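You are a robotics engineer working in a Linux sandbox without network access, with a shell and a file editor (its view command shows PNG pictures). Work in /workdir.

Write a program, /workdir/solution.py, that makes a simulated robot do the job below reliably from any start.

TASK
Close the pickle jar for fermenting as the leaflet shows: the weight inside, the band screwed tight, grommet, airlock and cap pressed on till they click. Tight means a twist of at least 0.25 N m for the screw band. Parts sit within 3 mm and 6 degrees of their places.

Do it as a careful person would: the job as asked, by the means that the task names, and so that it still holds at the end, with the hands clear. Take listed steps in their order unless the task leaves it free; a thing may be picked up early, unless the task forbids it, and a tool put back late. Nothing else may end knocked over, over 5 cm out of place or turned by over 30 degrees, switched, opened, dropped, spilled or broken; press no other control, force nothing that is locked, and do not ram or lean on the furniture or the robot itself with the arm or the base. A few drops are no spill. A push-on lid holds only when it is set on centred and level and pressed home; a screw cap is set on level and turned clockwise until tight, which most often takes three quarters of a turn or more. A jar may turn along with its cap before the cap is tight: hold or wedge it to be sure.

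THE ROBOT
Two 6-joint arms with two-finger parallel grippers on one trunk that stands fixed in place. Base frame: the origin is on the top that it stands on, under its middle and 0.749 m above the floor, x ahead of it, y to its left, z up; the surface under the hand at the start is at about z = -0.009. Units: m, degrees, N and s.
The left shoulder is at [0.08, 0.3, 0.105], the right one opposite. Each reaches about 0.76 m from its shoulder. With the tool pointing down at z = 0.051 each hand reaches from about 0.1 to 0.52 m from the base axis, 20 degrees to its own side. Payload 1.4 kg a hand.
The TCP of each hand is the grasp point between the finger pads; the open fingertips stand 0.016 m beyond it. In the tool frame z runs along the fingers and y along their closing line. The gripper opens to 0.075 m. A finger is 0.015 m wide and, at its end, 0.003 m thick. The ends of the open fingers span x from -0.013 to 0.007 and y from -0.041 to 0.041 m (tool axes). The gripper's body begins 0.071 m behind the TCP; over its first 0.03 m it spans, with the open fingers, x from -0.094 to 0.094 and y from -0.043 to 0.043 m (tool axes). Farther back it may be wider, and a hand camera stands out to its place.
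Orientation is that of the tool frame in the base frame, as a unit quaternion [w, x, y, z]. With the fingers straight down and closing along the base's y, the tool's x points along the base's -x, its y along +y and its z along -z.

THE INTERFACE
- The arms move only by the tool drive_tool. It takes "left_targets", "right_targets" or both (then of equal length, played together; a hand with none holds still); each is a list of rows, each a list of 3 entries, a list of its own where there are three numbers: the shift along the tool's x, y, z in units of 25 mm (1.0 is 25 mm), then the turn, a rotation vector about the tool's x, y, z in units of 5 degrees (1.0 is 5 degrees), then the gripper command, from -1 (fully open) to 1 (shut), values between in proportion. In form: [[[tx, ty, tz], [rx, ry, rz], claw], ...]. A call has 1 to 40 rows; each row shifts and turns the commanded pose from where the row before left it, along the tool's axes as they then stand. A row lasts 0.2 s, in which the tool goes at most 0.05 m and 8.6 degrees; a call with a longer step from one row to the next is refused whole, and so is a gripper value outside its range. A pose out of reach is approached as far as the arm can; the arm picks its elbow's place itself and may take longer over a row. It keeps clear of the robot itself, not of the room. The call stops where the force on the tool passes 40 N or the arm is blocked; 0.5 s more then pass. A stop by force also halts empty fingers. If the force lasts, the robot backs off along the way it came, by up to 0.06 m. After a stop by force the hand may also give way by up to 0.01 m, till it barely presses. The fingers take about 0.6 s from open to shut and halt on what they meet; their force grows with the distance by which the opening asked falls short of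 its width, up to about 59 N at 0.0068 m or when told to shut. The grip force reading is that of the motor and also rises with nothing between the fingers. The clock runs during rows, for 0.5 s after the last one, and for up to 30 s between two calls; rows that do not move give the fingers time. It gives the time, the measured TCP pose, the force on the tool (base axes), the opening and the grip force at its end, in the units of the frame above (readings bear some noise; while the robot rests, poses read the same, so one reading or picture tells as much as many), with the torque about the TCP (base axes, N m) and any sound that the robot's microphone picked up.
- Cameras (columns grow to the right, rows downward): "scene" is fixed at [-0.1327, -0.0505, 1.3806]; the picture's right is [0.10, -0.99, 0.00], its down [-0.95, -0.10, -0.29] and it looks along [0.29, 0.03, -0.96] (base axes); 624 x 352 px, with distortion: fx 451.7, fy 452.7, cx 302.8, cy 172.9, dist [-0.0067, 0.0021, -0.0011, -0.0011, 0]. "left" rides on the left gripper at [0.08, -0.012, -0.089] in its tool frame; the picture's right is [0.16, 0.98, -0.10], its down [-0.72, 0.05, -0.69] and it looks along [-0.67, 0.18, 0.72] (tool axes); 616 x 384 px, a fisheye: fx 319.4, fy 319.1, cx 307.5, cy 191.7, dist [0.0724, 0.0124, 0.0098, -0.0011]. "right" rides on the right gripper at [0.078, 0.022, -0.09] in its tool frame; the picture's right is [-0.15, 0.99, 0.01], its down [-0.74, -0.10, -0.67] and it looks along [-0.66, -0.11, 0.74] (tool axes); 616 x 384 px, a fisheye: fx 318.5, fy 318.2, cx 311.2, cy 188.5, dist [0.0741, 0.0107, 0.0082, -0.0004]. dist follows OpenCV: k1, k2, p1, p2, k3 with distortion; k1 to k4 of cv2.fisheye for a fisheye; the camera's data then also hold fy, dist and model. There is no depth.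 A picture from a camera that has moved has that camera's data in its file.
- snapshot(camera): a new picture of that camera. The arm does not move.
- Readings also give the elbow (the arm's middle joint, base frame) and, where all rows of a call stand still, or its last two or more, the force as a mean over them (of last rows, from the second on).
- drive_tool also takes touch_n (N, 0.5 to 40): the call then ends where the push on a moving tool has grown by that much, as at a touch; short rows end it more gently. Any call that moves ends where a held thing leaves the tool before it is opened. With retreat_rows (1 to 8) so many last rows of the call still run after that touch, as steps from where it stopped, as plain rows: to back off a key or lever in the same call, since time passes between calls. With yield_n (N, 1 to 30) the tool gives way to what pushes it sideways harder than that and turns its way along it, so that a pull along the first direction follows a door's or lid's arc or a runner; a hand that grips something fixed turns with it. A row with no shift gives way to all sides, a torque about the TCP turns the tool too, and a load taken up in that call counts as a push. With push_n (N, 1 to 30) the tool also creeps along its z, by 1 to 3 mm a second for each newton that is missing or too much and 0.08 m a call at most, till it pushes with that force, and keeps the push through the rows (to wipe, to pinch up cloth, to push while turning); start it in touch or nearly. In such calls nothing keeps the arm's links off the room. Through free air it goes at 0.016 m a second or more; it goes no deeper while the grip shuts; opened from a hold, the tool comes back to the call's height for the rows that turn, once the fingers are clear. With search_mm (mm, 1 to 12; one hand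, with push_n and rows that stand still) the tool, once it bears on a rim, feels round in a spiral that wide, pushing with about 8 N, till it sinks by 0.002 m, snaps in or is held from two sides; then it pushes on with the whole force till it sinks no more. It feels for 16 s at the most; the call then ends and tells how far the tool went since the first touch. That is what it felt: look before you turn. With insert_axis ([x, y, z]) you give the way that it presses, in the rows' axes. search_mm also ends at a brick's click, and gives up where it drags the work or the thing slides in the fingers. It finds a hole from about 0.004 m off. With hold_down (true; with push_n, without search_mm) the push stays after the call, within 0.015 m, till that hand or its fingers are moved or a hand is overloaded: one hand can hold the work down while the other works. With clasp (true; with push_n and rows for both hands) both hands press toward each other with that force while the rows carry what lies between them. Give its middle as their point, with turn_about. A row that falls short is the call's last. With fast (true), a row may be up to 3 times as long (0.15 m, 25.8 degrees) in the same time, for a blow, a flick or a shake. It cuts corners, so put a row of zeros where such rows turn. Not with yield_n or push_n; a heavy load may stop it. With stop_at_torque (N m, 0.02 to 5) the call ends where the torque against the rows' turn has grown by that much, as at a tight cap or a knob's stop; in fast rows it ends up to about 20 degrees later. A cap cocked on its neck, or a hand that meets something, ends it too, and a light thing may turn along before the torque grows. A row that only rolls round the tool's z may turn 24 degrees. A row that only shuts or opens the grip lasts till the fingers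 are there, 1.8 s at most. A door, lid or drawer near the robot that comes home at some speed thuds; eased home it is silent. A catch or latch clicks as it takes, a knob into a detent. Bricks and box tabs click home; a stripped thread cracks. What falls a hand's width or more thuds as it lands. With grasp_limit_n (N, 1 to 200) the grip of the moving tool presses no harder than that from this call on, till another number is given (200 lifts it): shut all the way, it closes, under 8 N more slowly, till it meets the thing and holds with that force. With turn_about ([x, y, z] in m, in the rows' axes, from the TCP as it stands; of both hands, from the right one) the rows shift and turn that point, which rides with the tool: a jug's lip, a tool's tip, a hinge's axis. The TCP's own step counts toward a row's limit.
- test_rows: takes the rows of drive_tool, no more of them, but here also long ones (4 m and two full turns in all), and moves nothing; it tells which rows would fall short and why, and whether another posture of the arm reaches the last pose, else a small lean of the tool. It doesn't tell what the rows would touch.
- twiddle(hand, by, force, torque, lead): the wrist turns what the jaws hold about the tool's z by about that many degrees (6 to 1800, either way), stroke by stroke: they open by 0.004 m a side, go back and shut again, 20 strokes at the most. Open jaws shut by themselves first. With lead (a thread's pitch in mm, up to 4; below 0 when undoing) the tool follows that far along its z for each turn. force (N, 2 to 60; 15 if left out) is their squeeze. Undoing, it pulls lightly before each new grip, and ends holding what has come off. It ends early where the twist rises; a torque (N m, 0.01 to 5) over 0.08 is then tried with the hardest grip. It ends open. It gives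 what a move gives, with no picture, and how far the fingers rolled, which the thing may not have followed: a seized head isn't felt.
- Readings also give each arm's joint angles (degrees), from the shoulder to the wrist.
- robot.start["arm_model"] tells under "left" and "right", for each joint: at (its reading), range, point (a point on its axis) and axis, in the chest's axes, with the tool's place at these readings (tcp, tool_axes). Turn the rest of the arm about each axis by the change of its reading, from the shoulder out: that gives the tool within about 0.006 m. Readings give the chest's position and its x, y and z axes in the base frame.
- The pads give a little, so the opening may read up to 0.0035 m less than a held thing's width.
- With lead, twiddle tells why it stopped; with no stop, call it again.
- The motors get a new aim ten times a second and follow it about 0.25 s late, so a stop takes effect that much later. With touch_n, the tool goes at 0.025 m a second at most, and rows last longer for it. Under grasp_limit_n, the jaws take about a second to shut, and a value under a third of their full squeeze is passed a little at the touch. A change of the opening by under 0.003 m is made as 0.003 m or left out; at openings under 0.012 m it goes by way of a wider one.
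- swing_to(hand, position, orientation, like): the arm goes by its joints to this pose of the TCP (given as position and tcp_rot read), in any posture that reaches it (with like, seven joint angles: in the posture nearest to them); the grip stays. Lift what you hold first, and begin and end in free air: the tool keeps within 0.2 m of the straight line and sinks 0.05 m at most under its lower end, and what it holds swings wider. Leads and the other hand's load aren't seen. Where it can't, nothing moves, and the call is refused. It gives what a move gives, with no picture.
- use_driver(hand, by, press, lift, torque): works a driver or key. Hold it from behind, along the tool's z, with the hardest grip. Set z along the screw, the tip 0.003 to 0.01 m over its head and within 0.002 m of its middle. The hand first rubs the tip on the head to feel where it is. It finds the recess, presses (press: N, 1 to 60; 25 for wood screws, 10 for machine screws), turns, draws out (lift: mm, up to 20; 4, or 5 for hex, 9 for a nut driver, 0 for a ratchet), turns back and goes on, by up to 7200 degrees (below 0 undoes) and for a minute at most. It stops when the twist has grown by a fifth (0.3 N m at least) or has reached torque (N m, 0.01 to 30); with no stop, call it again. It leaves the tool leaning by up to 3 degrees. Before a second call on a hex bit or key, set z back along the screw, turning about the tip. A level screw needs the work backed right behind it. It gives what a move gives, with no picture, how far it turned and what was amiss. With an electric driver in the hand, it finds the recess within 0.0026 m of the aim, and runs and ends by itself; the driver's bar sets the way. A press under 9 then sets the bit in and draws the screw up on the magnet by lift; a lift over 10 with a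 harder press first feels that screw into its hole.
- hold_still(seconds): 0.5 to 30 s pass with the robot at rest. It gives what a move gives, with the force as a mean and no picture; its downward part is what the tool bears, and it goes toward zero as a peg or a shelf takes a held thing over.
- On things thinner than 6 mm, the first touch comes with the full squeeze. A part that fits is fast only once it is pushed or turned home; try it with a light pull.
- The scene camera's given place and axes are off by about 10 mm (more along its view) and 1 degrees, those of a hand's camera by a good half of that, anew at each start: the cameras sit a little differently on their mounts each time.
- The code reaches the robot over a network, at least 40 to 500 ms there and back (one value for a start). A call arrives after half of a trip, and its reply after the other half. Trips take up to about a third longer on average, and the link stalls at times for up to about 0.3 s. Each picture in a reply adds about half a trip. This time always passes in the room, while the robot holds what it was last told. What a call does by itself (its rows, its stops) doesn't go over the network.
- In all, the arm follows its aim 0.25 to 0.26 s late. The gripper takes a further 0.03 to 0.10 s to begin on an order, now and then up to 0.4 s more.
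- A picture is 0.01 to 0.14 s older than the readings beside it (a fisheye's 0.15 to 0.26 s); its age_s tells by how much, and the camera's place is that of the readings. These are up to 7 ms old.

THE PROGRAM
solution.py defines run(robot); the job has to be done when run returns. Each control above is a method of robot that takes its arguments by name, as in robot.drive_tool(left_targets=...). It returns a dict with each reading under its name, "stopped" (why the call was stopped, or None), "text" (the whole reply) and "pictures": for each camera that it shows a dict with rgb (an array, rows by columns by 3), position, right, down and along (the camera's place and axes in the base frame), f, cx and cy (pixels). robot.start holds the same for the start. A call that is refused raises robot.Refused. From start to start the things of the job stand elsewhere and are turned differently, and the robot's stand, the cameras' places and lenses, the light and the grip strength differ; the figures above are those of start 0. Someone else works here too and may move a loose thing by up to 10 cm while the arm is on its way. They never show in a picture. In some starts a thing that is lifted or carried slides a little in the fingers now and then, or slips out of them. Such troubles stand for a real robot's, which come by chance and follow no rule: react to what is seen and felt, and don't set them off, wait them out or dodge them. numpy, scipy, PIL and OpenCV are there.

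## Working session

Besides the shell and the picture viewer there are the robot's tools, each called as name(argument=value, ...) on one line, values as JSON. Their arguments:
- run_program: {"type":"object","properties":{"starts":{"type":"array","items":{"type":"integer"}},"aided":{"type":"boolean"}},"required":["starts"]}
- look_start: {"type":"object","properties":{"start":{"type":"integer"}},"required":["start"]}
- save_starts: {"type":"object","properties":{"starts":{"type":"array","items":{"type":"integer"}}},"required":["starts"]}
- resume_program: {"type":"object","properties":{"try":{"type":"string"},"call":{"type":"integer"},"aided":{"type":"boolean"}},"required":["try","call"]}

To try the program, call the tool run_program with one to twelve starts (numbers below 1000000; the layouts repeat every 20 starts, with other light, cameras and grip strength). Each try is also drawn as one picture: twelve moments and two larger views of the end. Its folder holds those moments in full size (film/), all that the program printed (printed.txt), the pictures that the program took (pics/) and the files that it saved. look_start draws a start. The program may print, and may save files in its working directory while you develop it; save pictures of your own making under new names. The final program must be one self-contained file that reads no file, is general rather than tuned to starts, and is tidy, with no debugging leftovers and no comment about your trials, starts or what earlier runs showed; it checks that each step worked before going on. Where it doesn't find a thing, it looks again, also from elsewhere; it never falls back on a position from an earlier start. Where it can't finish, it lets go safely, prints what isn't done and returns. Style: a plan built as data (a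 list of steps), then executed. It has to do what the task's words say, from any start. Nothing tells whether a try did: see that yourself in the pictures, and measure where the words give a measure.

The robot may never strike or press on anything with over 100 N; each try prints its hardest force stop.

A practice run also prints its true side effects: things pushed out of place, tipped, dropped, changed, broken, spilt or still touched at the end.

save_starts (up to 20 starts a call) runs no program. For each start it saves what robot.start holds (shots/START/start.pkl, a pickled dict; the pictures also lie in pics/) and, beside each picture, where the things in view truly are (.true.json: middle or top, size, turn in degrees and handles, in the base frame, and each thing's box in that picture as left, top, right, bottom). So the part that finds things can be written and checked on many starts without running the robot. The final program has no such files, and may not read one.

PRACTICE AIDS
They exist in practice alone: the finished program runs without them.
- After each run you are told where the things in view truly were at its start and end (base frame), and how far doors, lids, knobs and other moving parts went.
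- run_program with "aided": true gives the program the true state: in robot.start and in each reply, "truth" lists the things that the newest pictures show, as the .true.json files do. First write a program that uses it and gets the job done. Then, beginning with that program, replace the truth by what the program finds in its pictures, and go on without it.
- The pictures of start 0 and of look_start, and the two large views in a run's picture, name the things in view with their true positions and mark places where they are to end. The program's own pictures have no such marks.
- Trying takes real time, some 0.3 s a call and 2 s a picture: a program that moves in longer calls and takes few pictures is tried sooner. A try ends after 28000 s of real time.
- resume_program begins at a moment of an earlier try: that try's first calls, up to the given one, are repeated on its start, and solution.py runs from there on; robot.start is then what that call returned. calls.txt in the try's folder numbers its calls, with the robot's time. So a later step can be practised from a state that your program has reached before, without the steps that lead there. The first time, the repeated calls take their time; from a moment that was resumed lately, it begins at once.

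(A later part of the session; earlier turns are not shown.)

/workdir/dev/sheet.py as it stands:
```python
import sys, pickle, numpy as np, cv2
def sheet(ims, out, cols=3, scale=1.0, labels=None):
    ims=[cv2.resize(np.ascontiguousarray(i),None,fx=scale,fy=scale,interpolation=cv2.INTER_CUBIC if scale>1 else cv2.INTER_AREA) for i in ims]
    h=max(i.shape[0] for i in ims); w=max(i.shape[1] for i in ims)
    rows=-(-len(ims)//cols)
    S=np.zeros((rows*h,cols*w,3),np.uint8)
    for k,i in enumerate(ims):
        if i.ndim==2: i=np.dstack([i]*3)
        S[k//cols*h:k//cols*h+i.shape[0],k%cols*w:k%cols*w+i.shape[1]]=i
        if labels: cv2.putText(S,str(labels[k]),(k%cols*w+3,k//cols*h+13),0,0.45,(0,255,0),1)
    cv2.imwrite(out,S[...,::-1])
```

```bash
cd /workdir; cat src/s2_vision.py
```

```text
# ---------------------------------------------------------------- pictures

def blurred(image, sigma):
    return cv2.GaussianBlur(np.asarray(image, np.float32), (0, 0), sigma)


def sample(image, pixels, mode=cv2.INTER_LINEAR):
    """Values of an image at fractional pixels, zero outside it."""
    flat = np.asarray(pixels, np.float32).reshape(-1, 2)
    padded = np.vstack([flat, np.zeros((256 - len(flat) % 256, 2), np.float32)]).reshape(-1, 256, 2)
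    values = cv2.remap(image, padded, None, mode).reshape((-1,) + image.shape[2:])
    return values[:len(flat)].reshape(np.shape(pixels)[:-1] + image.shape[2:])


def grain_of(image):
    """Edge direction as a doubled angle, near unit length on edges of any contrast."""
    smooth = blurred(image, 0.55)
    gx = cv2.Sobel(smooth, cv2.CV_32F, 1, 0, scale=1 / 8)
    gy = cv2.Sobel(smooth, cv2.CV_32F, 0, 1, scale=1 / 8)
    energy = dot(gx, gx) + dot(gy, gy)
    level = cv2.dilate(energy, np.ones((3, 3))) + 4 * np.median(energy) + 2
    return np.dstack([dot(gx, gx) - dot(gy, gy), 2 * dot(gx, gy)]) / level[..., None]


class View:
    """A picture with its lens and the best known pose of its camera."""

    def __init__(self, picture, source=None):
        self.image = blurred(picture['rgb'], 0.6)
        self.given = Pose(np.array(picture['position'], float),
                          squared_up(np.array([picture['right'], picture['down'], picture['along']]).T))
        self.source, self.arms = source, []
        self.place()
        self.focus = np.array([picture['f'], picture.get('fy', picture['f'])])
        self.centre = np.array([picture['cx'], picture['cy']])
        self.bend = np.array(picture.get('dist', np.zeros(5)), float)
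        self.fisheye = picture.get('model') == 'fisheye'
        self.clear = np.zeros(self.image.shape[:2], np.float32)
        self.clear[3:-3, 3:-3] = 1
        red, green, blue = levels = np.moveaxis(np.log(blurred(self.image, 0.6) + 8), -1, 0)
        self.tones = np.dstack([red - green, blue - green, levels.max(0)])
        self.warmth = blurred(red - blue, 1.0)
        self.grain = grain_of(self.image)
        self.soft_grain = blurred(self.grain, 1.5)

    def place(self):
        camera = self.source.camera(self.given) if self.source else self.given
        self.eye, self.axes = camera.place, camera.axes

    def project(self, points):
        x, y, z = np.moveaxis((points - self.eye) @ self.axes, -1, 0)
        k = self.bend
        if self.fisheye:
            radius = np.hypot(x, y) + 1e-12
            angle = np.arctan2(radius, z)
            s = np.minimum(angle ** 2, 2.5)
            scale = angle * (1 + s * (k[0] + s * (k[1] + s * (k[2] + s * k[3])))) / radius
            return np.stack([x * scale, y * scale], -1) * self.focus + self.centre
        x, y = np.clip([x, y] / np.maximum(z, MM), -2, 2)
        s = x * x + y * y
        scale = 1 + s * (k[0] + s * (k[1] + s * k[4])) + 2 * k[2] * y + 2 * k[3] * x
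        return np.stack([x * scale + k[3] * s, y * scale + k[2] * s], -1) * self.focus + self.centre

    def pixel_size(self, point):
        return norm(point - self.eye) / self.focus[0]

    def sees(self, points):
        return sample(self.clear, self.project(points))

    def without(self, *bodies):
        """This view with what convex bodies take up of it masked; each body is given by its corners."""
        view = copy(self)
        view.clear = self.clear.copy()
        share = np.linspace(0, 1, 7)[:, None, None, None]
        for corners in bodies:
            points = (corners[:, None] * share + corners * (1 - share)).reshape(-1, 3)
            points = points[unit(points - self.eye) @ self.axes[:, 2] > 0.2]
            if len(points):
                hull = cv2.convexHull(self.project(points).round().astype(np.int32))
                cv2.fillConvexPoly(view.clear, hull, 0)
                cv2.polylines(view.clear, [hull], True, 0, 4)
        return view

    def likeness(self, pixels, colour):
        """How well the picture at these pixels lies within a range of colours, from 0 to 1."""
        tones = sample(self.tones, pixels) - self.source.cast
        low, high = np.array(colour).T
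        return np.clip(0.5 + np.minimum(tones - low, high - tones) / [0.05, 0.08, 0.15], 0, 1).prod(-1)

    def trace(self, points, tangents):
        """Pixels and picture normals of edge points."""
        pixels = self.project(points)
        return pixels, unit(self.project(points + 1e-4 * tangents) - pixels)[..., ::-1] * [-1, 1]

    def agreement(self, pixels, normals, soft=False):
        """How well the picture's edges agree with the given ones, from -1 to 1 for each point."""
        x, y = np.moveaxis(normals, -1, 0)
        grain = sample(self.soft_grain if soft else self.grain, pixels)
        return (grain[..., 0] * (x * x - y * y) + grain[..., 1] * 2 * x * y) * sample(self.clear, pixels)

    def nearest_edges(self, pixels, normals, reach):
        """Offsets along the normals to the likeliest edges within reach pixels, and their weights."""
        steps = np.arange(-reach - 1.5, reach + 1.6, 0.5)
        lines = pixels[:, None] + steps[:, None] * normals[:, None]
        sideways = along([-1.5, 0, 1.5], np.ones(2))[:, None, None] * normals[:, None, ::-1] * [-1, 1]
        profile = sample(self.image, lines + sideways, cv2.INTER_CUBIC).mean(0)
        slope, steps = norm(profile[:, 2:] - profile[:, :-2]), steps[2:-2]
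        middle = slope[:, 1:-1]
        peaks = (middle >= slope[:, :-2]) & (middle > slope[:, 2:]) & (sample(self.clear, lines[:, 2:-2]) > 0.9)
        merit = peaks * middle / (middle + 10) * np.exp(-(steps / reach) ** 2)
        rows, best = np.arange(len(pixels)), merit.argmax(1)
        before, top, after = (slope[rows, best + i] for i in range(3))
        offsets = steps[best] + 0.25 * np.clip((before - after) / np.minimum(before - 2 * top + after, -1e-6), -1, 1)
        return offsets, (merit[rows, best] > 0) * top ** 2 / (top ** 2 + 25)


# ---------------------------------------------------------------- fitting shapes to pictures

@dataclass
class Pose:
    """Where a body is, how sure that is, and how well the pictures bear it out."""
    place: np.ndarray
    axes: np.ndarray
    support: float = 0.0
    doubt: np.ndarray = None

    @property
    def axis(self):
        return self.axes[..., 2]

    def at(self, height):
        return self.place + along(height, self.axis)

    def to_world(self, points):
        return self.place + points @ self.axes.T

    def to_own(self, points):
        return (points - self.place) @ self.axes

    def carrying(self, other):
        return Pose(self.to_world(other.place), self.axes @ other.axes, other.support)

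    def seen_from(self, other):
        return Pose(other.to_own(self.place), other.axes.T @ self.axes, self.support)

    def shifted(self, shift):
        return Pose(self.place + shift, self.axes, self.support)

    def turned(self, rotation, centre):
        return Pose(centre + apply(rotation, self.place - centre), rotation @ self.axes, self.support)

    def __getitem__(self, index):
        """One or several out of an array of poses."""
        return Pose(self.place[index], self.axes[index])


def upright(place):
    return Pose(place, np.eye(3))


class Wire:
    """A rigid set of straight edges."""

    def __init__(self, segments, gap):
        points, tangents = [], []
        for a, b in np.asarray(segments):
            share = np.linspace(0, 1, int(norm(b - a) / gap) + 2)[1:-1, None]
            points.append(a + share * (b - a))
            tangents.append(unit(b - a) + 0 * share)
        self.points, self.tangents = np.vstack(points), np.vstack(tangents)

    def edges(self, view, pose):
        return pose.to_world(self.points), self.tangents @ pose.axes.T


class Turned:
    """A body of revolution. Its sections, rims and walls are made of (radius, height) pairs."""

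    def __init__(self, sections, rims, walls):
        self.sections, self.rims, self.walls = sections, rims, walls
        corners = np.vstack([*sections, rims, *walls])
        self.radius, self.height = corners.max(0)
        self.middle = (corners[:, 1].min() + self.height) / 2
        self.solid = np.zeros((2000, 450), np.uint8)
        for section in sections:
            cv2.fillPoly(self.solid, [np.round(section * 1e4 + [0, 10]).astype(np.int32)], 1)
        self.solid = cv2.erode(self.solid, np.ones((5, 5), np.uint8))
        outer = corners[cv2.convexHull(np.vstack([corners, corners * [-1, 1]]).astype(np.float32),
                                       returnPoints=False).ravel() % len(corners)]
        self.hull = np.vstack([radius * heading(np.arange(16) * np.pi / 8) + height * UP
                               for radius, height in np.unique(outer, axis=0)])
        inner = np.argwhere(self.solid)
        heights, radii = (inner[np.linspace(0, len(inner) - 1, 60).astype(int)] - [10, 0]).T * 1e-4
        self.core = along(radii, heading(np.arange(60) * 2.4)) + along(heights, UP)

    @classmethod
    def from_millimetres(cls, section, rims, walls):
        return cls([np.array(section) * MM], np.array(rims) * MM, np.reshape(walls, (-1, 2, 2)) * MM)

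    @classmethod
    def stacked(cls, layers):
        """One body from (shape, height of its foot) pairs."""
        return cls([section + [0, foot] for shape, foot in layers for section in shape.sections],
                   np.vstack([shape.rims + [0, foot] for shape, foot in layers]),
                   np.vstack([shape.walls + [0, foot] for shape, foot in layers]))

    def distance(self, points):
        """Signed distance to the cylinders that enclose the body's pieces."""
        across = np.stack([norm(points[..., :2]), points[..., 2]], -1)
        bounds = [(piece[:, 1].min(), *piece.max(0)) for piece in [*self.sections, *self.walls]]
        return np.min([box_distance(across - [0, (low + high) / 2], [radius, (high - low) / 2])
                       for low, radius, high in bounds], 0)

    def hidden(self, points, eye):
        way = points[:, None] + unit(eye - points)[:, None] * np.arange(0.5, 70, 0.8)[:, None] * MM
        rows = np.clip(way[..., 2] * 1e4 + 10.5, 0, 1999).astype(int)
        columns = np.minimum(np.hypot(way[..., 0], way[..., 1]) * 1e4 + 0.5, 449).astype(int)
        return self.solid[rows, columns].any(1)

    def edges(self, view, pose):
        """Points and tangents, a few pixels apart, on the rims and outlines that the view can see."""
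        eye = pose.to_own(view.eye)
        step = 3 * view.pixel_size(pose.at(self.height))
        points, tangents = [], []
        for radius, height in self.rims:
            angles = np.linspace(0, 2 * np.pi, int(np.clip(2 * np.pi * radius / step, 8, 150)), endpoint=False)
            points.append(radius * heading(angles) + height * UP)
            tangents.append(heading(angles + np.pi / 2))
        for (r0, z0), (r1, z1) in self.walls:
            grazing = (r0 + (r1 - r0) * (eye[2] - z0) / (z1 - z0)) / (norm(eye * FLAT) + 1e-9)
            count = max(1, int(np.hypot(r1 - r0, z1 - z0) / step))
            share = (np.arange(count) + 0.5)[:, None] / count
            for side in (1, -1) if abs(grazing) < 1 else ():
                out = heading(bearing(eye) + side * np.arccos(grazing))
                run = (r1 - r0) * out + (z1 - z0) * UP
                points.append(r0 * out + z0 * UP + share * run)
                tangents.append(unit(run) + 0 * share)
        points, tangents = np.vstack(points), np.vstack(tangents)
        shown = ~self.hidden(points, eye)
        return pose.to_world(points[shown]), tangents[shown] @ pose.axes.T


def support(views, shape, pose):
    """The share of a shape's unhidden edges that the pictures show, less what one direction alone adds."""
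    found, shown, directions = [], [], []
    for view in views:
        pixels, normals = view.trace(*shape.edges(view, pose))
        found.append(view.agreement(pixels, normals))
        shown.append(sample(view.clear, pixels))
        directions.append(np.exp(2j * bearing(normals)))
    total = 1 + sum(max(mask.sum(), 0.3 * len(mask)) for mask in shown)
    share = sum(map(np.sum, found)) / total
    return share - sum(abs((f - share * s) @ d) for f, s, d in zip(found, shown, directions)) / total


def fit(views, shape, guess, shift=0.01, tilt=4 * DEG, reaches=(4, 3, 2, 2, 2), pivot=0.0):
    """Pulls a shape onto the edges in the pictures.

    It may stray from the guess by about shift and tilt (one number, or one for each of its own
    axes), turning about the point at height pivot on its axis.
    """
    own = np.kron(np.eye(2), guess.axes)
    prior = own @ np.diag(np.r_[np.ones(3) * shift, np.ones(3) * tilt] ** -2.0) @ own.T
    pose = guess
    for reach in reaches:
        centre = pose.at(pivot)
        stiffness = prior.copy()
        pull = prior @ np.r_[guess.at(pivot) - centre, turn_vector(guess.axes @ pose.axes.T)]
        for view in views:
            points, tangents = shape.edges(view, pose)
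            pixels, normals = view.trace(points, tangents)
            offsets, weights = view.nearest_edges(pixels, normals, reach)
            weights = weights / (1 + (offsets / (0.3 * reach)) ** 2)
            slide = dot(view.project(points + 1e-5 * np.eye(3)[:, None]) - pixels, normals).T / 1e-5
            rates = np.hstack([slide, np.cross(points - centre, slide)])
            stiffness += rates.T @ (rates * weights[:, None])
            pull += rates.T @ (weights * offsets)
        step = np.linalg.solve(stiffness, pull)
        axes = turn(step[3:]) @ pose.axes
        pose = Pose(centre + step[:3] - pivot * axes[:, 2], axes)
    return Pose(pose.place, pose.axes, support(views, shape, pose), np.linalg.inv(stiffness))


def best_shifts(views, shape, pose, shifts, count=3):
    """The few distinct shifts of a pose at which its edges agree best with the pictures."""
    scores, total, marks = np.zeros(len(shifts)), 1, []
    for view in views:
        points, tangents = (values[::2] for values in shape.edges(view, pose))
        normals = view.trace(points, tangents)[1]
        scores += view.agreement(view.project(points + shifts[:, None]), normals, soft=True).sum(1)
        total += len(points)
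        marks.append(view.project(pose.place + shifts))
    marks, found = np.hstack(marks), []
    while len(found) < count and scores.max() > -np.inf:
        best = scores.argmax()
        found.append(Pose(pose.place + shifts[best], pose.axes, scores[best] / total))
        scores[norm(marks - marks[best]) < 4] = -np.inf
    return found


def best_of(poses):
    return max(poses, key=lambda pose: pose.support)


def scatter(direction, lengthwise, across=0.0):
    """The covariance of an error that has one size along a direction and another across it."""
    return across ** 2 * np.eye(3) + (lengthwise ** 2 - across ** 2) * np.outer(direction, direction)


def depth_doubt(view, shape, point):
    """The covariance of a place that is judged by how large a shape looks in one view."""
    return scatter(unit(point - view.eye), 0.25 * MM * norm(point - view.eye) / shape.radius) + scatter(UP, MM, 0.1 * MM)


def sight(view, shape, guesses, reach, tilt, pivot):
    """The best fit of a shape in one view, within reach of the guesses, of which the first is the likeliest."""
    centre = guesses[0].at(pivot)
    ray, step = centre - view.eye, 1.5 * view.pixel_size(centre)
    steps, depths = spread(reach, step), spread(reach, step * norm(ray) / shape.radius)
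    shifts = grid(steps, steps, depths) @ frame(unit(ray)).T
    starts = [start for guess in guesses for start in best_shifts([view], shape, guess, shifts, 2)]
    first, *others = (fit([view], shape, start, 3 * MM, tilt, (3, 2, 2, 2), pivot)
                      for start in guesses[:1] + sorted(starts, key=lambda pose: -pose.support)[:3])
    seen = max([first] + others, key=lambda pose: pose.support * (1 if pose is first else 0.9)
               - min(0.06, angle_between(pose.axis, guesses[0].axis)))
    seen.doubt[:3, :3] += depth_doubt(view, shape, centre)
    return seen


def blend(estimates):
    """The likeliest vector, given (vector, covariance) pairs."""
    weights = [np.linalg.inv(covariance) for _, covariance in estimates]
    return np.linalg.solve(sum(weights), sum(weight @ vector for weight, (vector, _) in zip(weights, estimates)))


# A finger in the tool's axes, in millimetres, with y counted outward from its pad.
FINGER_OUTLINE = np.array([(-49.0, 2.17, -32.0), (-7.36, -0.09, 15.26), (5.84, 0.59, 17.3),
                           (5.4, 3.17, 14.9), (5.62, 7.64, -11.28), (5.73, 22.98, -48.3)]) * MM
FINGER_SECTIONS = np.array([[(x, y, z) for x in (front, back) for y in (0, thick)] for z, front, back, thick in (
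    (16, -7.5, 6, 3), (-11, -31, 7, 7.7), (-49, -64, 9, 24), (-66, -70, 13, 28))]) * MM


def on_finger(points, side, opening):
    return points * [1, side, 1] + side * opening / 2 * LEFT


def camera_mount(view, tool, opening):
    """Where a hand's camera truly sits in the tool's axes, from the outline of the fingers in a view."""
    outlines = [on_finger(FINGER_OUTLINE, side, opening)[::-side] for side in (1, -1)]
    fingers = Wire([pair for line in outlines for pair in zip(line, line[1:])], 3 * MM)
    points, tangents = fingers.edges(view, tool)
    normals = view.trace(points, tangents)[1]
    shade = np.log(blurred(view.image.max(2), 1.2) + 10)
    shifts = grid(spread(13, 0.8), spread(13, 0.8), spread(20, 2.5)) @ view.axes.T * MM
    pixels = view.project(points + shifts[:, None])
    contrast = np.tanh(3 * (sample(shade, pixels + 2.5 * normals) - sample(shade, pixels - 2.5 * normals)))
    scores = (contrast + view.agreement(pixels, normals, soft=True)).mean(1)
    seen = fit([view], fingers, Pose(tool.place + shifts[scores.argmax()], tool.axes), 4 * MM, 0.6 * DEG)
    return Pose(view.eye, view.axes, seen.support).seen_from(seen)
```

```bash
cd /workdir; cat src/s3_calib.py; cat dev/common.py dev/ed.py dev/t_plan.py
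```

```text
# ---------------------------------------------------------------- calibration

BOARD_SIZE = np.array([0.480, 0.280, 0.015])
WORK_AREA = np.array([[-0.16, -0.56], [0.72, 0.56]])
CUBE = grid([-1, 1], [-1, 1], [-1, 1])
PALM = grid([-0.090, 0.020], [-0.094, 0.094], [-0.100, -0.066])


class Chart:
    """A regular grid over the table top; its maps are indexed by x, then y."""

    def __init__(self, cell, area=WORK_AREA):
        self.cell = cell
        xs, ys = (np.arange(low, high, cell) for low, high in area.T)
        self.points = grid(xs, ys, [0]).reshape(len(xs), len(ys), 3).astype(np.float32)

    def offsets(self, reach):
        steps = spread(reach, self.cell)
        return grid(steps, steps, [0]).reshape(len(steps), len(steps), 3)

    def peaks(self, scores, count, apart):
        scores, points = scores.ravel().copy(), self.points.reshape(-1, 3)
        for _ in range(count):
            best = scores.argmax()
            yield points[best].astype(float), float(scores[best])
            scores[norm(points - points[best]) < apart] = -np.inf


def filtered(values, kernel):
    return cv2.filter2D(values.astype(np.float32), -1, kernel.astype(np.float32), borderType=cv2.BORDER_CONSTANT)


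class FixedCamera:
    """The scene camera, with the errors of its given place and axes."""
    SPREAD = np.repeat([12 * MM, DEG], 3)

    def __init__(self):
        self.errors, self.cast = np.zeros(6), np.zeros(3)

    def camera(self, given):
        return Pose(given.place + self.errors[:3], turn(self.errors[3:]) @ given.axes)


class ArmModel:
    """Links an arm's readings to its true pose.

    The errors are six joint offsets, a tilt and a shift of the base, and a turn of the hand's camera.
    """
    SPREAD = np.r_[np.radians([0.4, 1.0, 0.5, 2.5, 1.8, 1.8, 0.3, 1.3]), 9 * MM, 3 * MM, 3 * MM, [0.4 * DEG] * 3]

    def __init__(self, linkage, tool, view, opening):
        self.linkage = linkage
        self.tool_from_camera = tool.seen_from(view.given)
        self.mount = camera_mount(view, tool, opening)
        self.errors, self.cast = np.zeros(len(self.SPREAD)), np.zeros(3)

    @property
    def stand(self):
        tilt = turn(np.r_[self.errors[6:8], 0])
        return Pose(self.linkage.base - tilt @ self.linkage.base + self.errors[8:11], tilt)

    def pose(self, joints):
        """The true tool pose for joint angles as they are read."""
        return self.stand.carrying(Pose(*self.linkage.pose(joints + self.errors[:6])))

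    def joints(self, pose):
        """The joint angles that are read at a true tool pose."""
        local = pose.seen_from(self.stand)
        return self.linkage.joints(local.place, local.axes) - self.errors[:6]

    def true(self, reading):
        return self.pose(self.linkage.joints(reading.place, reading.axes))

    def reading(self, pose):
        return Pose(*self.linkage.pose(self.joints(pose)))

    def camera_on(self, tool):
        return tool.carrying(Pose(np.zeros(3), turn(self.errors[11:]))).carrying(self.mount)

    def camera(self, given):
        return self.camera_on(self.true(given.carrying(self.tool_from_camera)))

    def skeleton(self, joints):
        return self.stand.to_world(np.stack(self.linkage.skeleton(joints + self.errors[:6]), -2))

    def bodies(self, joints, opening):
        """The corners of convex pieces that cover the arm."""
        tool, chain = self.pose(joints), np.vstack([self.linkage.base, self.skeleton(joints)])
        links = [np.vstack([a + 0.04 * CUBE, b + 0.04 * CUBE]) for a, b in zip(chain, chain[1:])]
        stalk = np.vstack([chain[-1] + 0.01 * CUBE, tool.to_world(self.mount.place + 0.02 * CUBE)])
        return links + [stalk] + hand_bodies(tool, opening)

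    def view(self, picture, opening):
        """A hand camera's picture, placed, with the hand itself masked."""
        view = View(picture, self)
        return view.without(*hand_bodies(self.true(view.given.carrying(self.tool_from_camera)), opening))


def hand_bodies(tool, opening):
    """The corners of the convex pieces that a gripper is made of."""
    pieces = [on_finger(np.vstack(pair), side, opening)
              for side in (1, -1) for pair in zip(FINGER_SECTIONS, FINGER_SECTIONS[1:])]
    return [tool.to_world(corners) for corners in [PALM] + pieces]


def spot_board(views):
    """A rough pose of the board: the rectangle of its size that is warmer in colour than what is round it."""
    chart, warmth, found = Chart(5 * MM), 0, []
    for view in views:
        seen, shown = sample(view.warmth, view.project(chart.points)), view.sees(chart.points)
        warmth += shown * np.clip(seen - blurred(seen * shown, 8) / (blurred(shown, 8) + 1e-6), -0.1, 0.1)
    for axes in about(UP, np.arange(-180, 0, 2) * DEG):
        inside = -box_distance((chart.offsets(0.32) @ axes)[..., :2], BOARD_SIZE[:2] / 2)
        kernel = np.sign(inside) * (abs(inside) < 0.035)
        scores = filtered(warmth, kernel / np.where(kernel > 0, (kernel > 0).sum(), (kernel < 0).sum()))
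        found += [Pose(place, axes, score) for place, score in chart.peaks(scores, 1, 0)]
    return best_of(found)


def board_outline(view, board):
    """The four sides of the board's silhouette, in the board's axes."""
    eye, half = board.to_own(view.eye), BOARD_SIZE / 2
    sides = []
    for out in heading(np.arange(4) * np.pi / 2):
        run = np.cross(UP, out)
        middle = out * half - (BOARD_SIZE[2] - 2 * MM) * (dot(eye - out * half, out) > 0) * UP
        sides.append([middle - run * (half - 0.015), middle + run * (half - 0.015)])
    return np.array(sides)


def board_sightings(view, board, reach):
    """Where a view shows the board's outline: points of the board, their pixels, normals and weights."""
    outline = Wire(board_outline(view, board), 8 * MM)
    pixels, normals = view.trace(*outline.edges(view, board))
    if reach > 4:
        steps = np.arange(-reach, reach + 1.0)
        lines = pixels[:, None] + steps[:, None] * normals[:, None]
        inner, outer = lines - 3 * normals[:, None], lines + 3 * normals[:, None]
        drop = np.tanh(6 * (sample(view.warmth, inner) - sample(view.warmth, outer)))
        merit = drop * sample(view.clear, inner) * sample(view.clear, outer) * np.exp(-0.3 * (steps / reach) ** 2)
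        offsets, weights = steps[merit.argmax(1)], merit.max(1) > 0.4
    else:
        offsets, weights = view.nearest_edges(pixels, normals, reach)
    return outline.points, pixels + along(offsets, normals), normals * weights[:, None]


def calibrate(views, board):
    """Adjusts the errors of arms and cameras till all views agree on the level board, and returns its pose."""
    sources = list(dict.fromkeys(view.source for view in views))
    cuts = np.cumsum([len(source.SPREAD) for source in sources])

    def adopt(state):
        *errors, shift = np.split(state, cuts)
        for source, values in zip(sources, errors):
            source.errors = values * source.SPREAD
        for view in views:
            view.place()
        return Pose(board.place + shift[:3] * [0.05, 0.05, 0.02], about(UP, shift[3] * 4 * DEG) @ board.axes)

    def misfit(state, sightings, tolerance):
        pose = adopt(state)
        misses = np.concatenate([dot(view.project(pose.to_world(points)) - pixels, normals)
                                 for view, (points, pixels, normals) in zip(views, sightings)]) / tolerance
        return np.r_[state, 0.5 * np.sign(misses) * np.sqrt(np.log1p(misses ** 2))]

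    state = np.zeros(cuts[-1] + 4)
    for reach in (60, 40, 20, 10, 5, 3, 2):
        pose = adopt(state)
        sightings = [board_sightings(view, pose, reach) for view in views]
        state = least_squares(misfit, state, args=(sightings, 0.4 * reach), method='lm', ftol=1e-3).x
    return adopt(state)


def anchor(view, board):
    """Takes up the play that calibration leaves, by nudging one view's camera on to the board's outline."""
    camera = Pose(view.eye, view.axes)
    outline = Wire(camera.to_own(board.to_world(board_outline(view, board))), 8 * MM)
    camera = camera.carrying(camera.seen_from(fit([view], outline, camera, MM, 0.3 * DEG, (6, 4, 3, 2))))
    view.eye, view.axes = camera.place, camera.axes


def balance_colours(views, board):
    """Takes the tone midway between board and table as each camera's neutral."""
    spots = grid(spread(0.30, 0.01), spread(0.19, 0.01), [0])
    beyond = box_distance(spots[:, :2], BOARD_SIZE[:2] / 2)
    patches = [board.to_world(spots[beyond < -0.01]), board.to_world(spots[beyond > 0.015] - BOARD_SIZE * UP)]
    for source in {view.source for view in views}:
        tones = [np.vstack([sample(view.tones, view.project(patch[view.sees(patch) > 0.9]))
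                            for view in views if view.source is source]) for patch in patches]
        source.cast = np.mean([np.median(tone, 0) for tone in tones if len(tone)], 0)
import pickle,json,glob,sys,os,time
os.environ['OMP_NUM_THREADS']=os.environ['OPENBLAS_NUM_THREADS']='1'
for _f in sorted(glob.glob('/workdir/src/s[0-9]_*.py')): exec(compile(open(_f).read(),_f,'exec'))
from sheet import sheet
cv2.setNumThreads(1)
np.set_printoptions(linewidth=220,suppress=True,precision=2)
NAMES={'pickle jar':'jar','glass weight':'weight','sealing ring':'ring','vented lid':'lid','airlock float':'float','screw band':'band','grommet':'grommet','airlock':'airlock','airlock cap':'cap','pickling board':'board','pickling leaflet':'leaflet'}
def rd(r,h): return Pose(np.array(r[h+'_position']),Rotation.from_quat(np.roll(r[h+'_tcp_rot'],-1)).as_matrix())
def survey_log(s): return pickle.load(open(glob.glob(f'/workdir/runs/01[01]_start{s}/log.pkl')[0],'rb'))
def crop(view, P, size=310, marks=True, pad=24):
    U = view.project(P); u = (U.max(0) + U.min(0)) / 2; k = size / (np.ptp(U, axis=0).max() + pad)
    M = np.array([[-k, 0, size / 2 + k * u[0]], [0, -k, size / 2 + k * u[1]]])
    im = cv2.warpAffine(view.image, M, (size, size), flags=cv2.INTER_CUBIC)
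    im = (255 * (im / max(np.percentile(im, 99.5),1)).clip(0, 1) ** 0.7).astype(np.uint8)
    if marks:
        for p,c in zip(U @ M[:, :2].T + M[:, 2],sample(view.clear,U)): cv2.circle(im, tuple((p * 16).astype(int)), 8, (0, 0, 255) if c>.5 else (255,0,255), -1, cv2.LINE_AA, 4)
    return im
def overlay(view, P, im=None, col=(0,255,255)):
    im = view.image.clip(0,255).astype(np.uint8) if im is None else im
    for p in view.project(P):
        if abs(p).max()<2000: cv2.circle(im, tuple((p * 16).astype(int)), 10, col, -1, cv2.LINE_AA, 4)
    return im
def pmap(f,xs):
    import multiprocessing as mp
    with mp.get_context('fork').Pool(2) as p: return p.map(f,xs,1)
def load_survey(s):
    L=survey_log(s); st=L[0]; M={}
    for i,h in enumerate(('left','right')):
        K=Linkage(st['arm_model'][h],np.array(st['chest position']))
        M[h]=ArmModel(K,rd(st,h),View(st['pictures'][h]),st[h+'_gripper_width'])
    M['scene']=FixedCamera()
    V=[View(L[3]['pictures']['scene'],M['scene'])]
    for e in L[4:]:
        h=e['cam']; V.append(M[h].view(e['pictures'][h],e['read'][h+'_gripper_width']))
    for e in L[1:3]:
        h=e['cam']; V.append(M[h].view(e['pictures'][h],e['read'][h+'_gripper_width']))
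    for v,e in zip(V,L[3:]):
        v.arms=[x for h in('left','right') for x in M[h].bodies(M[h].linkage.joints(rd(e['read'],h).place,rd(e['read'],h).axes),e['read'][h+'_gripper_width'])[:2 if e['cam']==h else None]]
    T={}
    for e in L: T.update({NAMES[t['name']]:t for t in e['truth'] if t['name'] in NAMES})
    return M,V,T
def foot(t): return np.r_[t['centre'][:2],t['foot_top_z'][0]]
def calibrated(s):
    M,V,T=load_survey(s); E,b=pickle.load(open('/workdir/dev/cal.pkl','rb'))[s]; b=Pose(*b)
    for h in M: M[h].errors=E[h]
    for v in V: v.place()
    tb=T['board']; G=b.carrying(Pose(np.zeros(3),np.eye(3)).seen_from(Pose(foot(tb)+.015*UP,about(UP,tb['yaw']*DEG))))
    return M,V,T,b,G
def run_views(path,s):
    M,V,T,b,G=calibrated(s); out=[]
    for e in pickle.load(open(f'/workdir/runs/{path}_start{s}/log.pkl','rb')):
        T=dict(T); T.update({NAMES[t['name']]:t for t in e.get('truth',[]) if t['name'] in NAMES})
        h=e.get('cam')
        if h in('left','right') and e['read']:
            v=M[h].view(e['pictures'][h],e['read'][h+'_gripper_width']); v.tag=e['tag']; v.T=T; v.side=h; v.w=e['read'][h+'_gripper_width']; out.append(v)
    return M,out,b,G
class Fake:
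    class Refused(Exception): pass
BY={p.name:p for p in PARTS}; BY['pickle jar']=JAR
def _p(x): return x and Pose(*x)
def rundir(run,s): return f'/workdir/runs/{run:03d}_start{s}'
class Replay:
    def __init__(self,run,s=None):
        self.dir=rundir(run,s) if s is not None else run; self.rec=pickle.load(open(self.dir+'/rec.pkl','rb')); self.looks=pickle.load(open(self.dir+'/looks.pkl','rb'))
        self.files=sorted((f for f in glob.glob(self.dir+'/pics/*.png') if not f.split('/')[-1].startswith('000_')),key=lambda f:int(f.split('/')[-1].split('_')[0]))
        r=Fake(); r.start=self.rec[0][2]
        for c,p in r.start['pictures'].items(): p['rgb']=cv2.imread(f'{self.dir}/pics/000_{c}.png')[...,::-1]
        self.job=Job(r); self.name=self.dir.split('/')[-1].replace('_start',':')
    def at(self,n):
        L=n if isinstance(n,dict) else next(l for l in self.looks if l['n']==n); J=self.job
        for a in J.arms:
            d=L['arms'][a.side]; a.reading=_p(d['reading']); a.width=a.opening=d['width']; a.load=BY.get(d['load']); a.hold=_p(d['hold']); a.model.errors=d['errors']; a.model.cast=d['cast']
        J.scene_camera.errors,J.scene_camera.cast=L['scene']
        w=L['world']
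        if w:
            W=J.world=World.__new__(World); W.board=_p(w['board']); W.leaflet=_p(w['leaflet']); W.table=W.board.place[2]-BOARD_SIZE[2]; W.poses={BY[k]:_p(v) for k,v in w['poses'].items()}; W.fitted=[BY[k] for k in w['fitted']]
        pic=dict(self.rec[L['n']][2]['pictures'][L['side']]); f=self.files[L['pic']-1]; assert L['side'] in f; pic['rgb']=cv2.imread(f)[...,::-1]
        arm={a.side:a for a in J.arms}.get(L['side'])
        v=arm.model.view(pic,arm.width) if arm else View(pic,J.scene_camera)
        v.arms=[b for e in J.arms for b in e.model.bodies(e.joints,e.width)[:2 if e is arm else None]]
        v.arm=arm; v.T={NAMES.get(k,k):t for k,t in L['truth'].items()}; v.L=L
        return v
def rundirs(*runs): return [d for r in runs for d in sorted(glob.glob(f'/workdir/runs/{r:03d}_start*')) if os.path.exists(d+'/looks.pkl')]
def sub(f,a,b,n=1):
    import glob
    f=glob.glob(f'/workdir/src/s{f}_*.py')[0] if isinstance(f,int) else f
    s=open(f).read(); assert s.count(a)==1 or (n==0 and a in s),(f,s.count(a),a); open(f,'w').write(s.replace(a,b))
def between(f,a,b,new):
    """replace from start of a up to start of b"""
    import glob
    f=glob.glob(f'/workdir/src/s{f}_*.py')[0] if isinstance(f,int) else f
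    s=open(f).read(); assert s.count(a)==1,(f,s.count(a),a); i=s.index(a); j=s.index(b,i+len(a)) if b else len(s); open(f,'w').write(s[:i]+new+s[j:])
exec(open('common.py').read())
class Fake:
    class Refused(Exception): pass
def world(s):
    global calibrate,spot_board
    M,V,T,b,G=calibrated(s); calibrate=lambda v,x:b; spot_board=lambda v:0; V=V[:11]
    W=World(V)
    for p in PARTS: W.note(p,W.search(V,p))
    return [(x.place,x.axes) for x in [W.board,W.leaflet]+[W.poses[p] for p in PARTS]]
def job(s):
    r=Fake(); r.start=survey_log(s)[0]; J=Job(r); E=pickle.load(open('cal.pkl','rb'))[s][0]
    for a in J.arms: a.model.errors=E[a.side]; a.reading=Pose(*a.model.linkage.pose(a.posture(PARKED)))
    W=J.world=World.__new__(World); W.board,W.leaflet,*P=[Pose(*x) for x in pickle.load(open('worlds.pkl','rb'))[s]]; W.table=W.board.place[2]-.015; W.poses=dict(zip(PARTS,P)); W.fitted=[]
    return J
def one(s):
    J=job(s); W=J.world; t0=time.time(); out=[f'{s}']
    def take(p,foot=None):
        c,tool,a=min(((*J.choose_grip(a,p,foot),a) for a in J.arms),key=lambda x:x[0]); nm=p.name.split()[-1][:2]
        if not np.isfinite(c): out.append(nm+':NONE'); return None
        q=a.model.joints(tool); ok=J.route(a,a.model.joints(a.within_reach(tool.shifted(-.045*tool.axis)))) is not None
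        h=W.poses.pop(p).seen_from(tool); a.load=p; a.hold=Pose(h.place,frame(h.axis)); a.width=p.grip.width
        out.append(f"{nm}:{a.side[0]}{np.arctan2(-h.axis[0],-h.axis[2])/DEG:.0f}"+(f'/c{c:.0f}' if c>7 else '')+('' if ok else '!ROUTE')); return a
    J.take=take; J.travel=lambda a,g: J.route(a,g) is None and out.append('!ROUTE2')
    for a in J.arms: a.settle=a.lower=lambda *x:0
    def let_go(a,t):
        P=t.carrying(a.hold); out.append(f'->{(P.place[:2]*100).round()}t{angle_between(P.axis,UP)/DEG:.0f}'.replace('.','')); W.poses[a.load]=W.resting(a.load.shape,P.place,UP); a.load=None
    J.let_go=let_go
    try:
        out.append(str((W.poses[JAR].place[:2]*100).round()).replace('.','')); J.station_jar()
        for st in PLAN[2:]:
            a=J.fetch(st.part,W.poses[JAR].at(st.part.seat+st.entry+.006)); a.load=None; W.fitted.append(st.part)
    except Setback as e: out.append('SETBACK '+str(e))
    print(*out,'%.0fs'%(time.time()-t0),flush=True)
if __name__=='__main__':
    if not os.path.exists('worlds.pkl'): pickle.dump(pmap(world,range(20)),open('worlds.pkl','wb'))
    pmap(one,[int(a) for a in sys.argv[1:]] or range(20))
```

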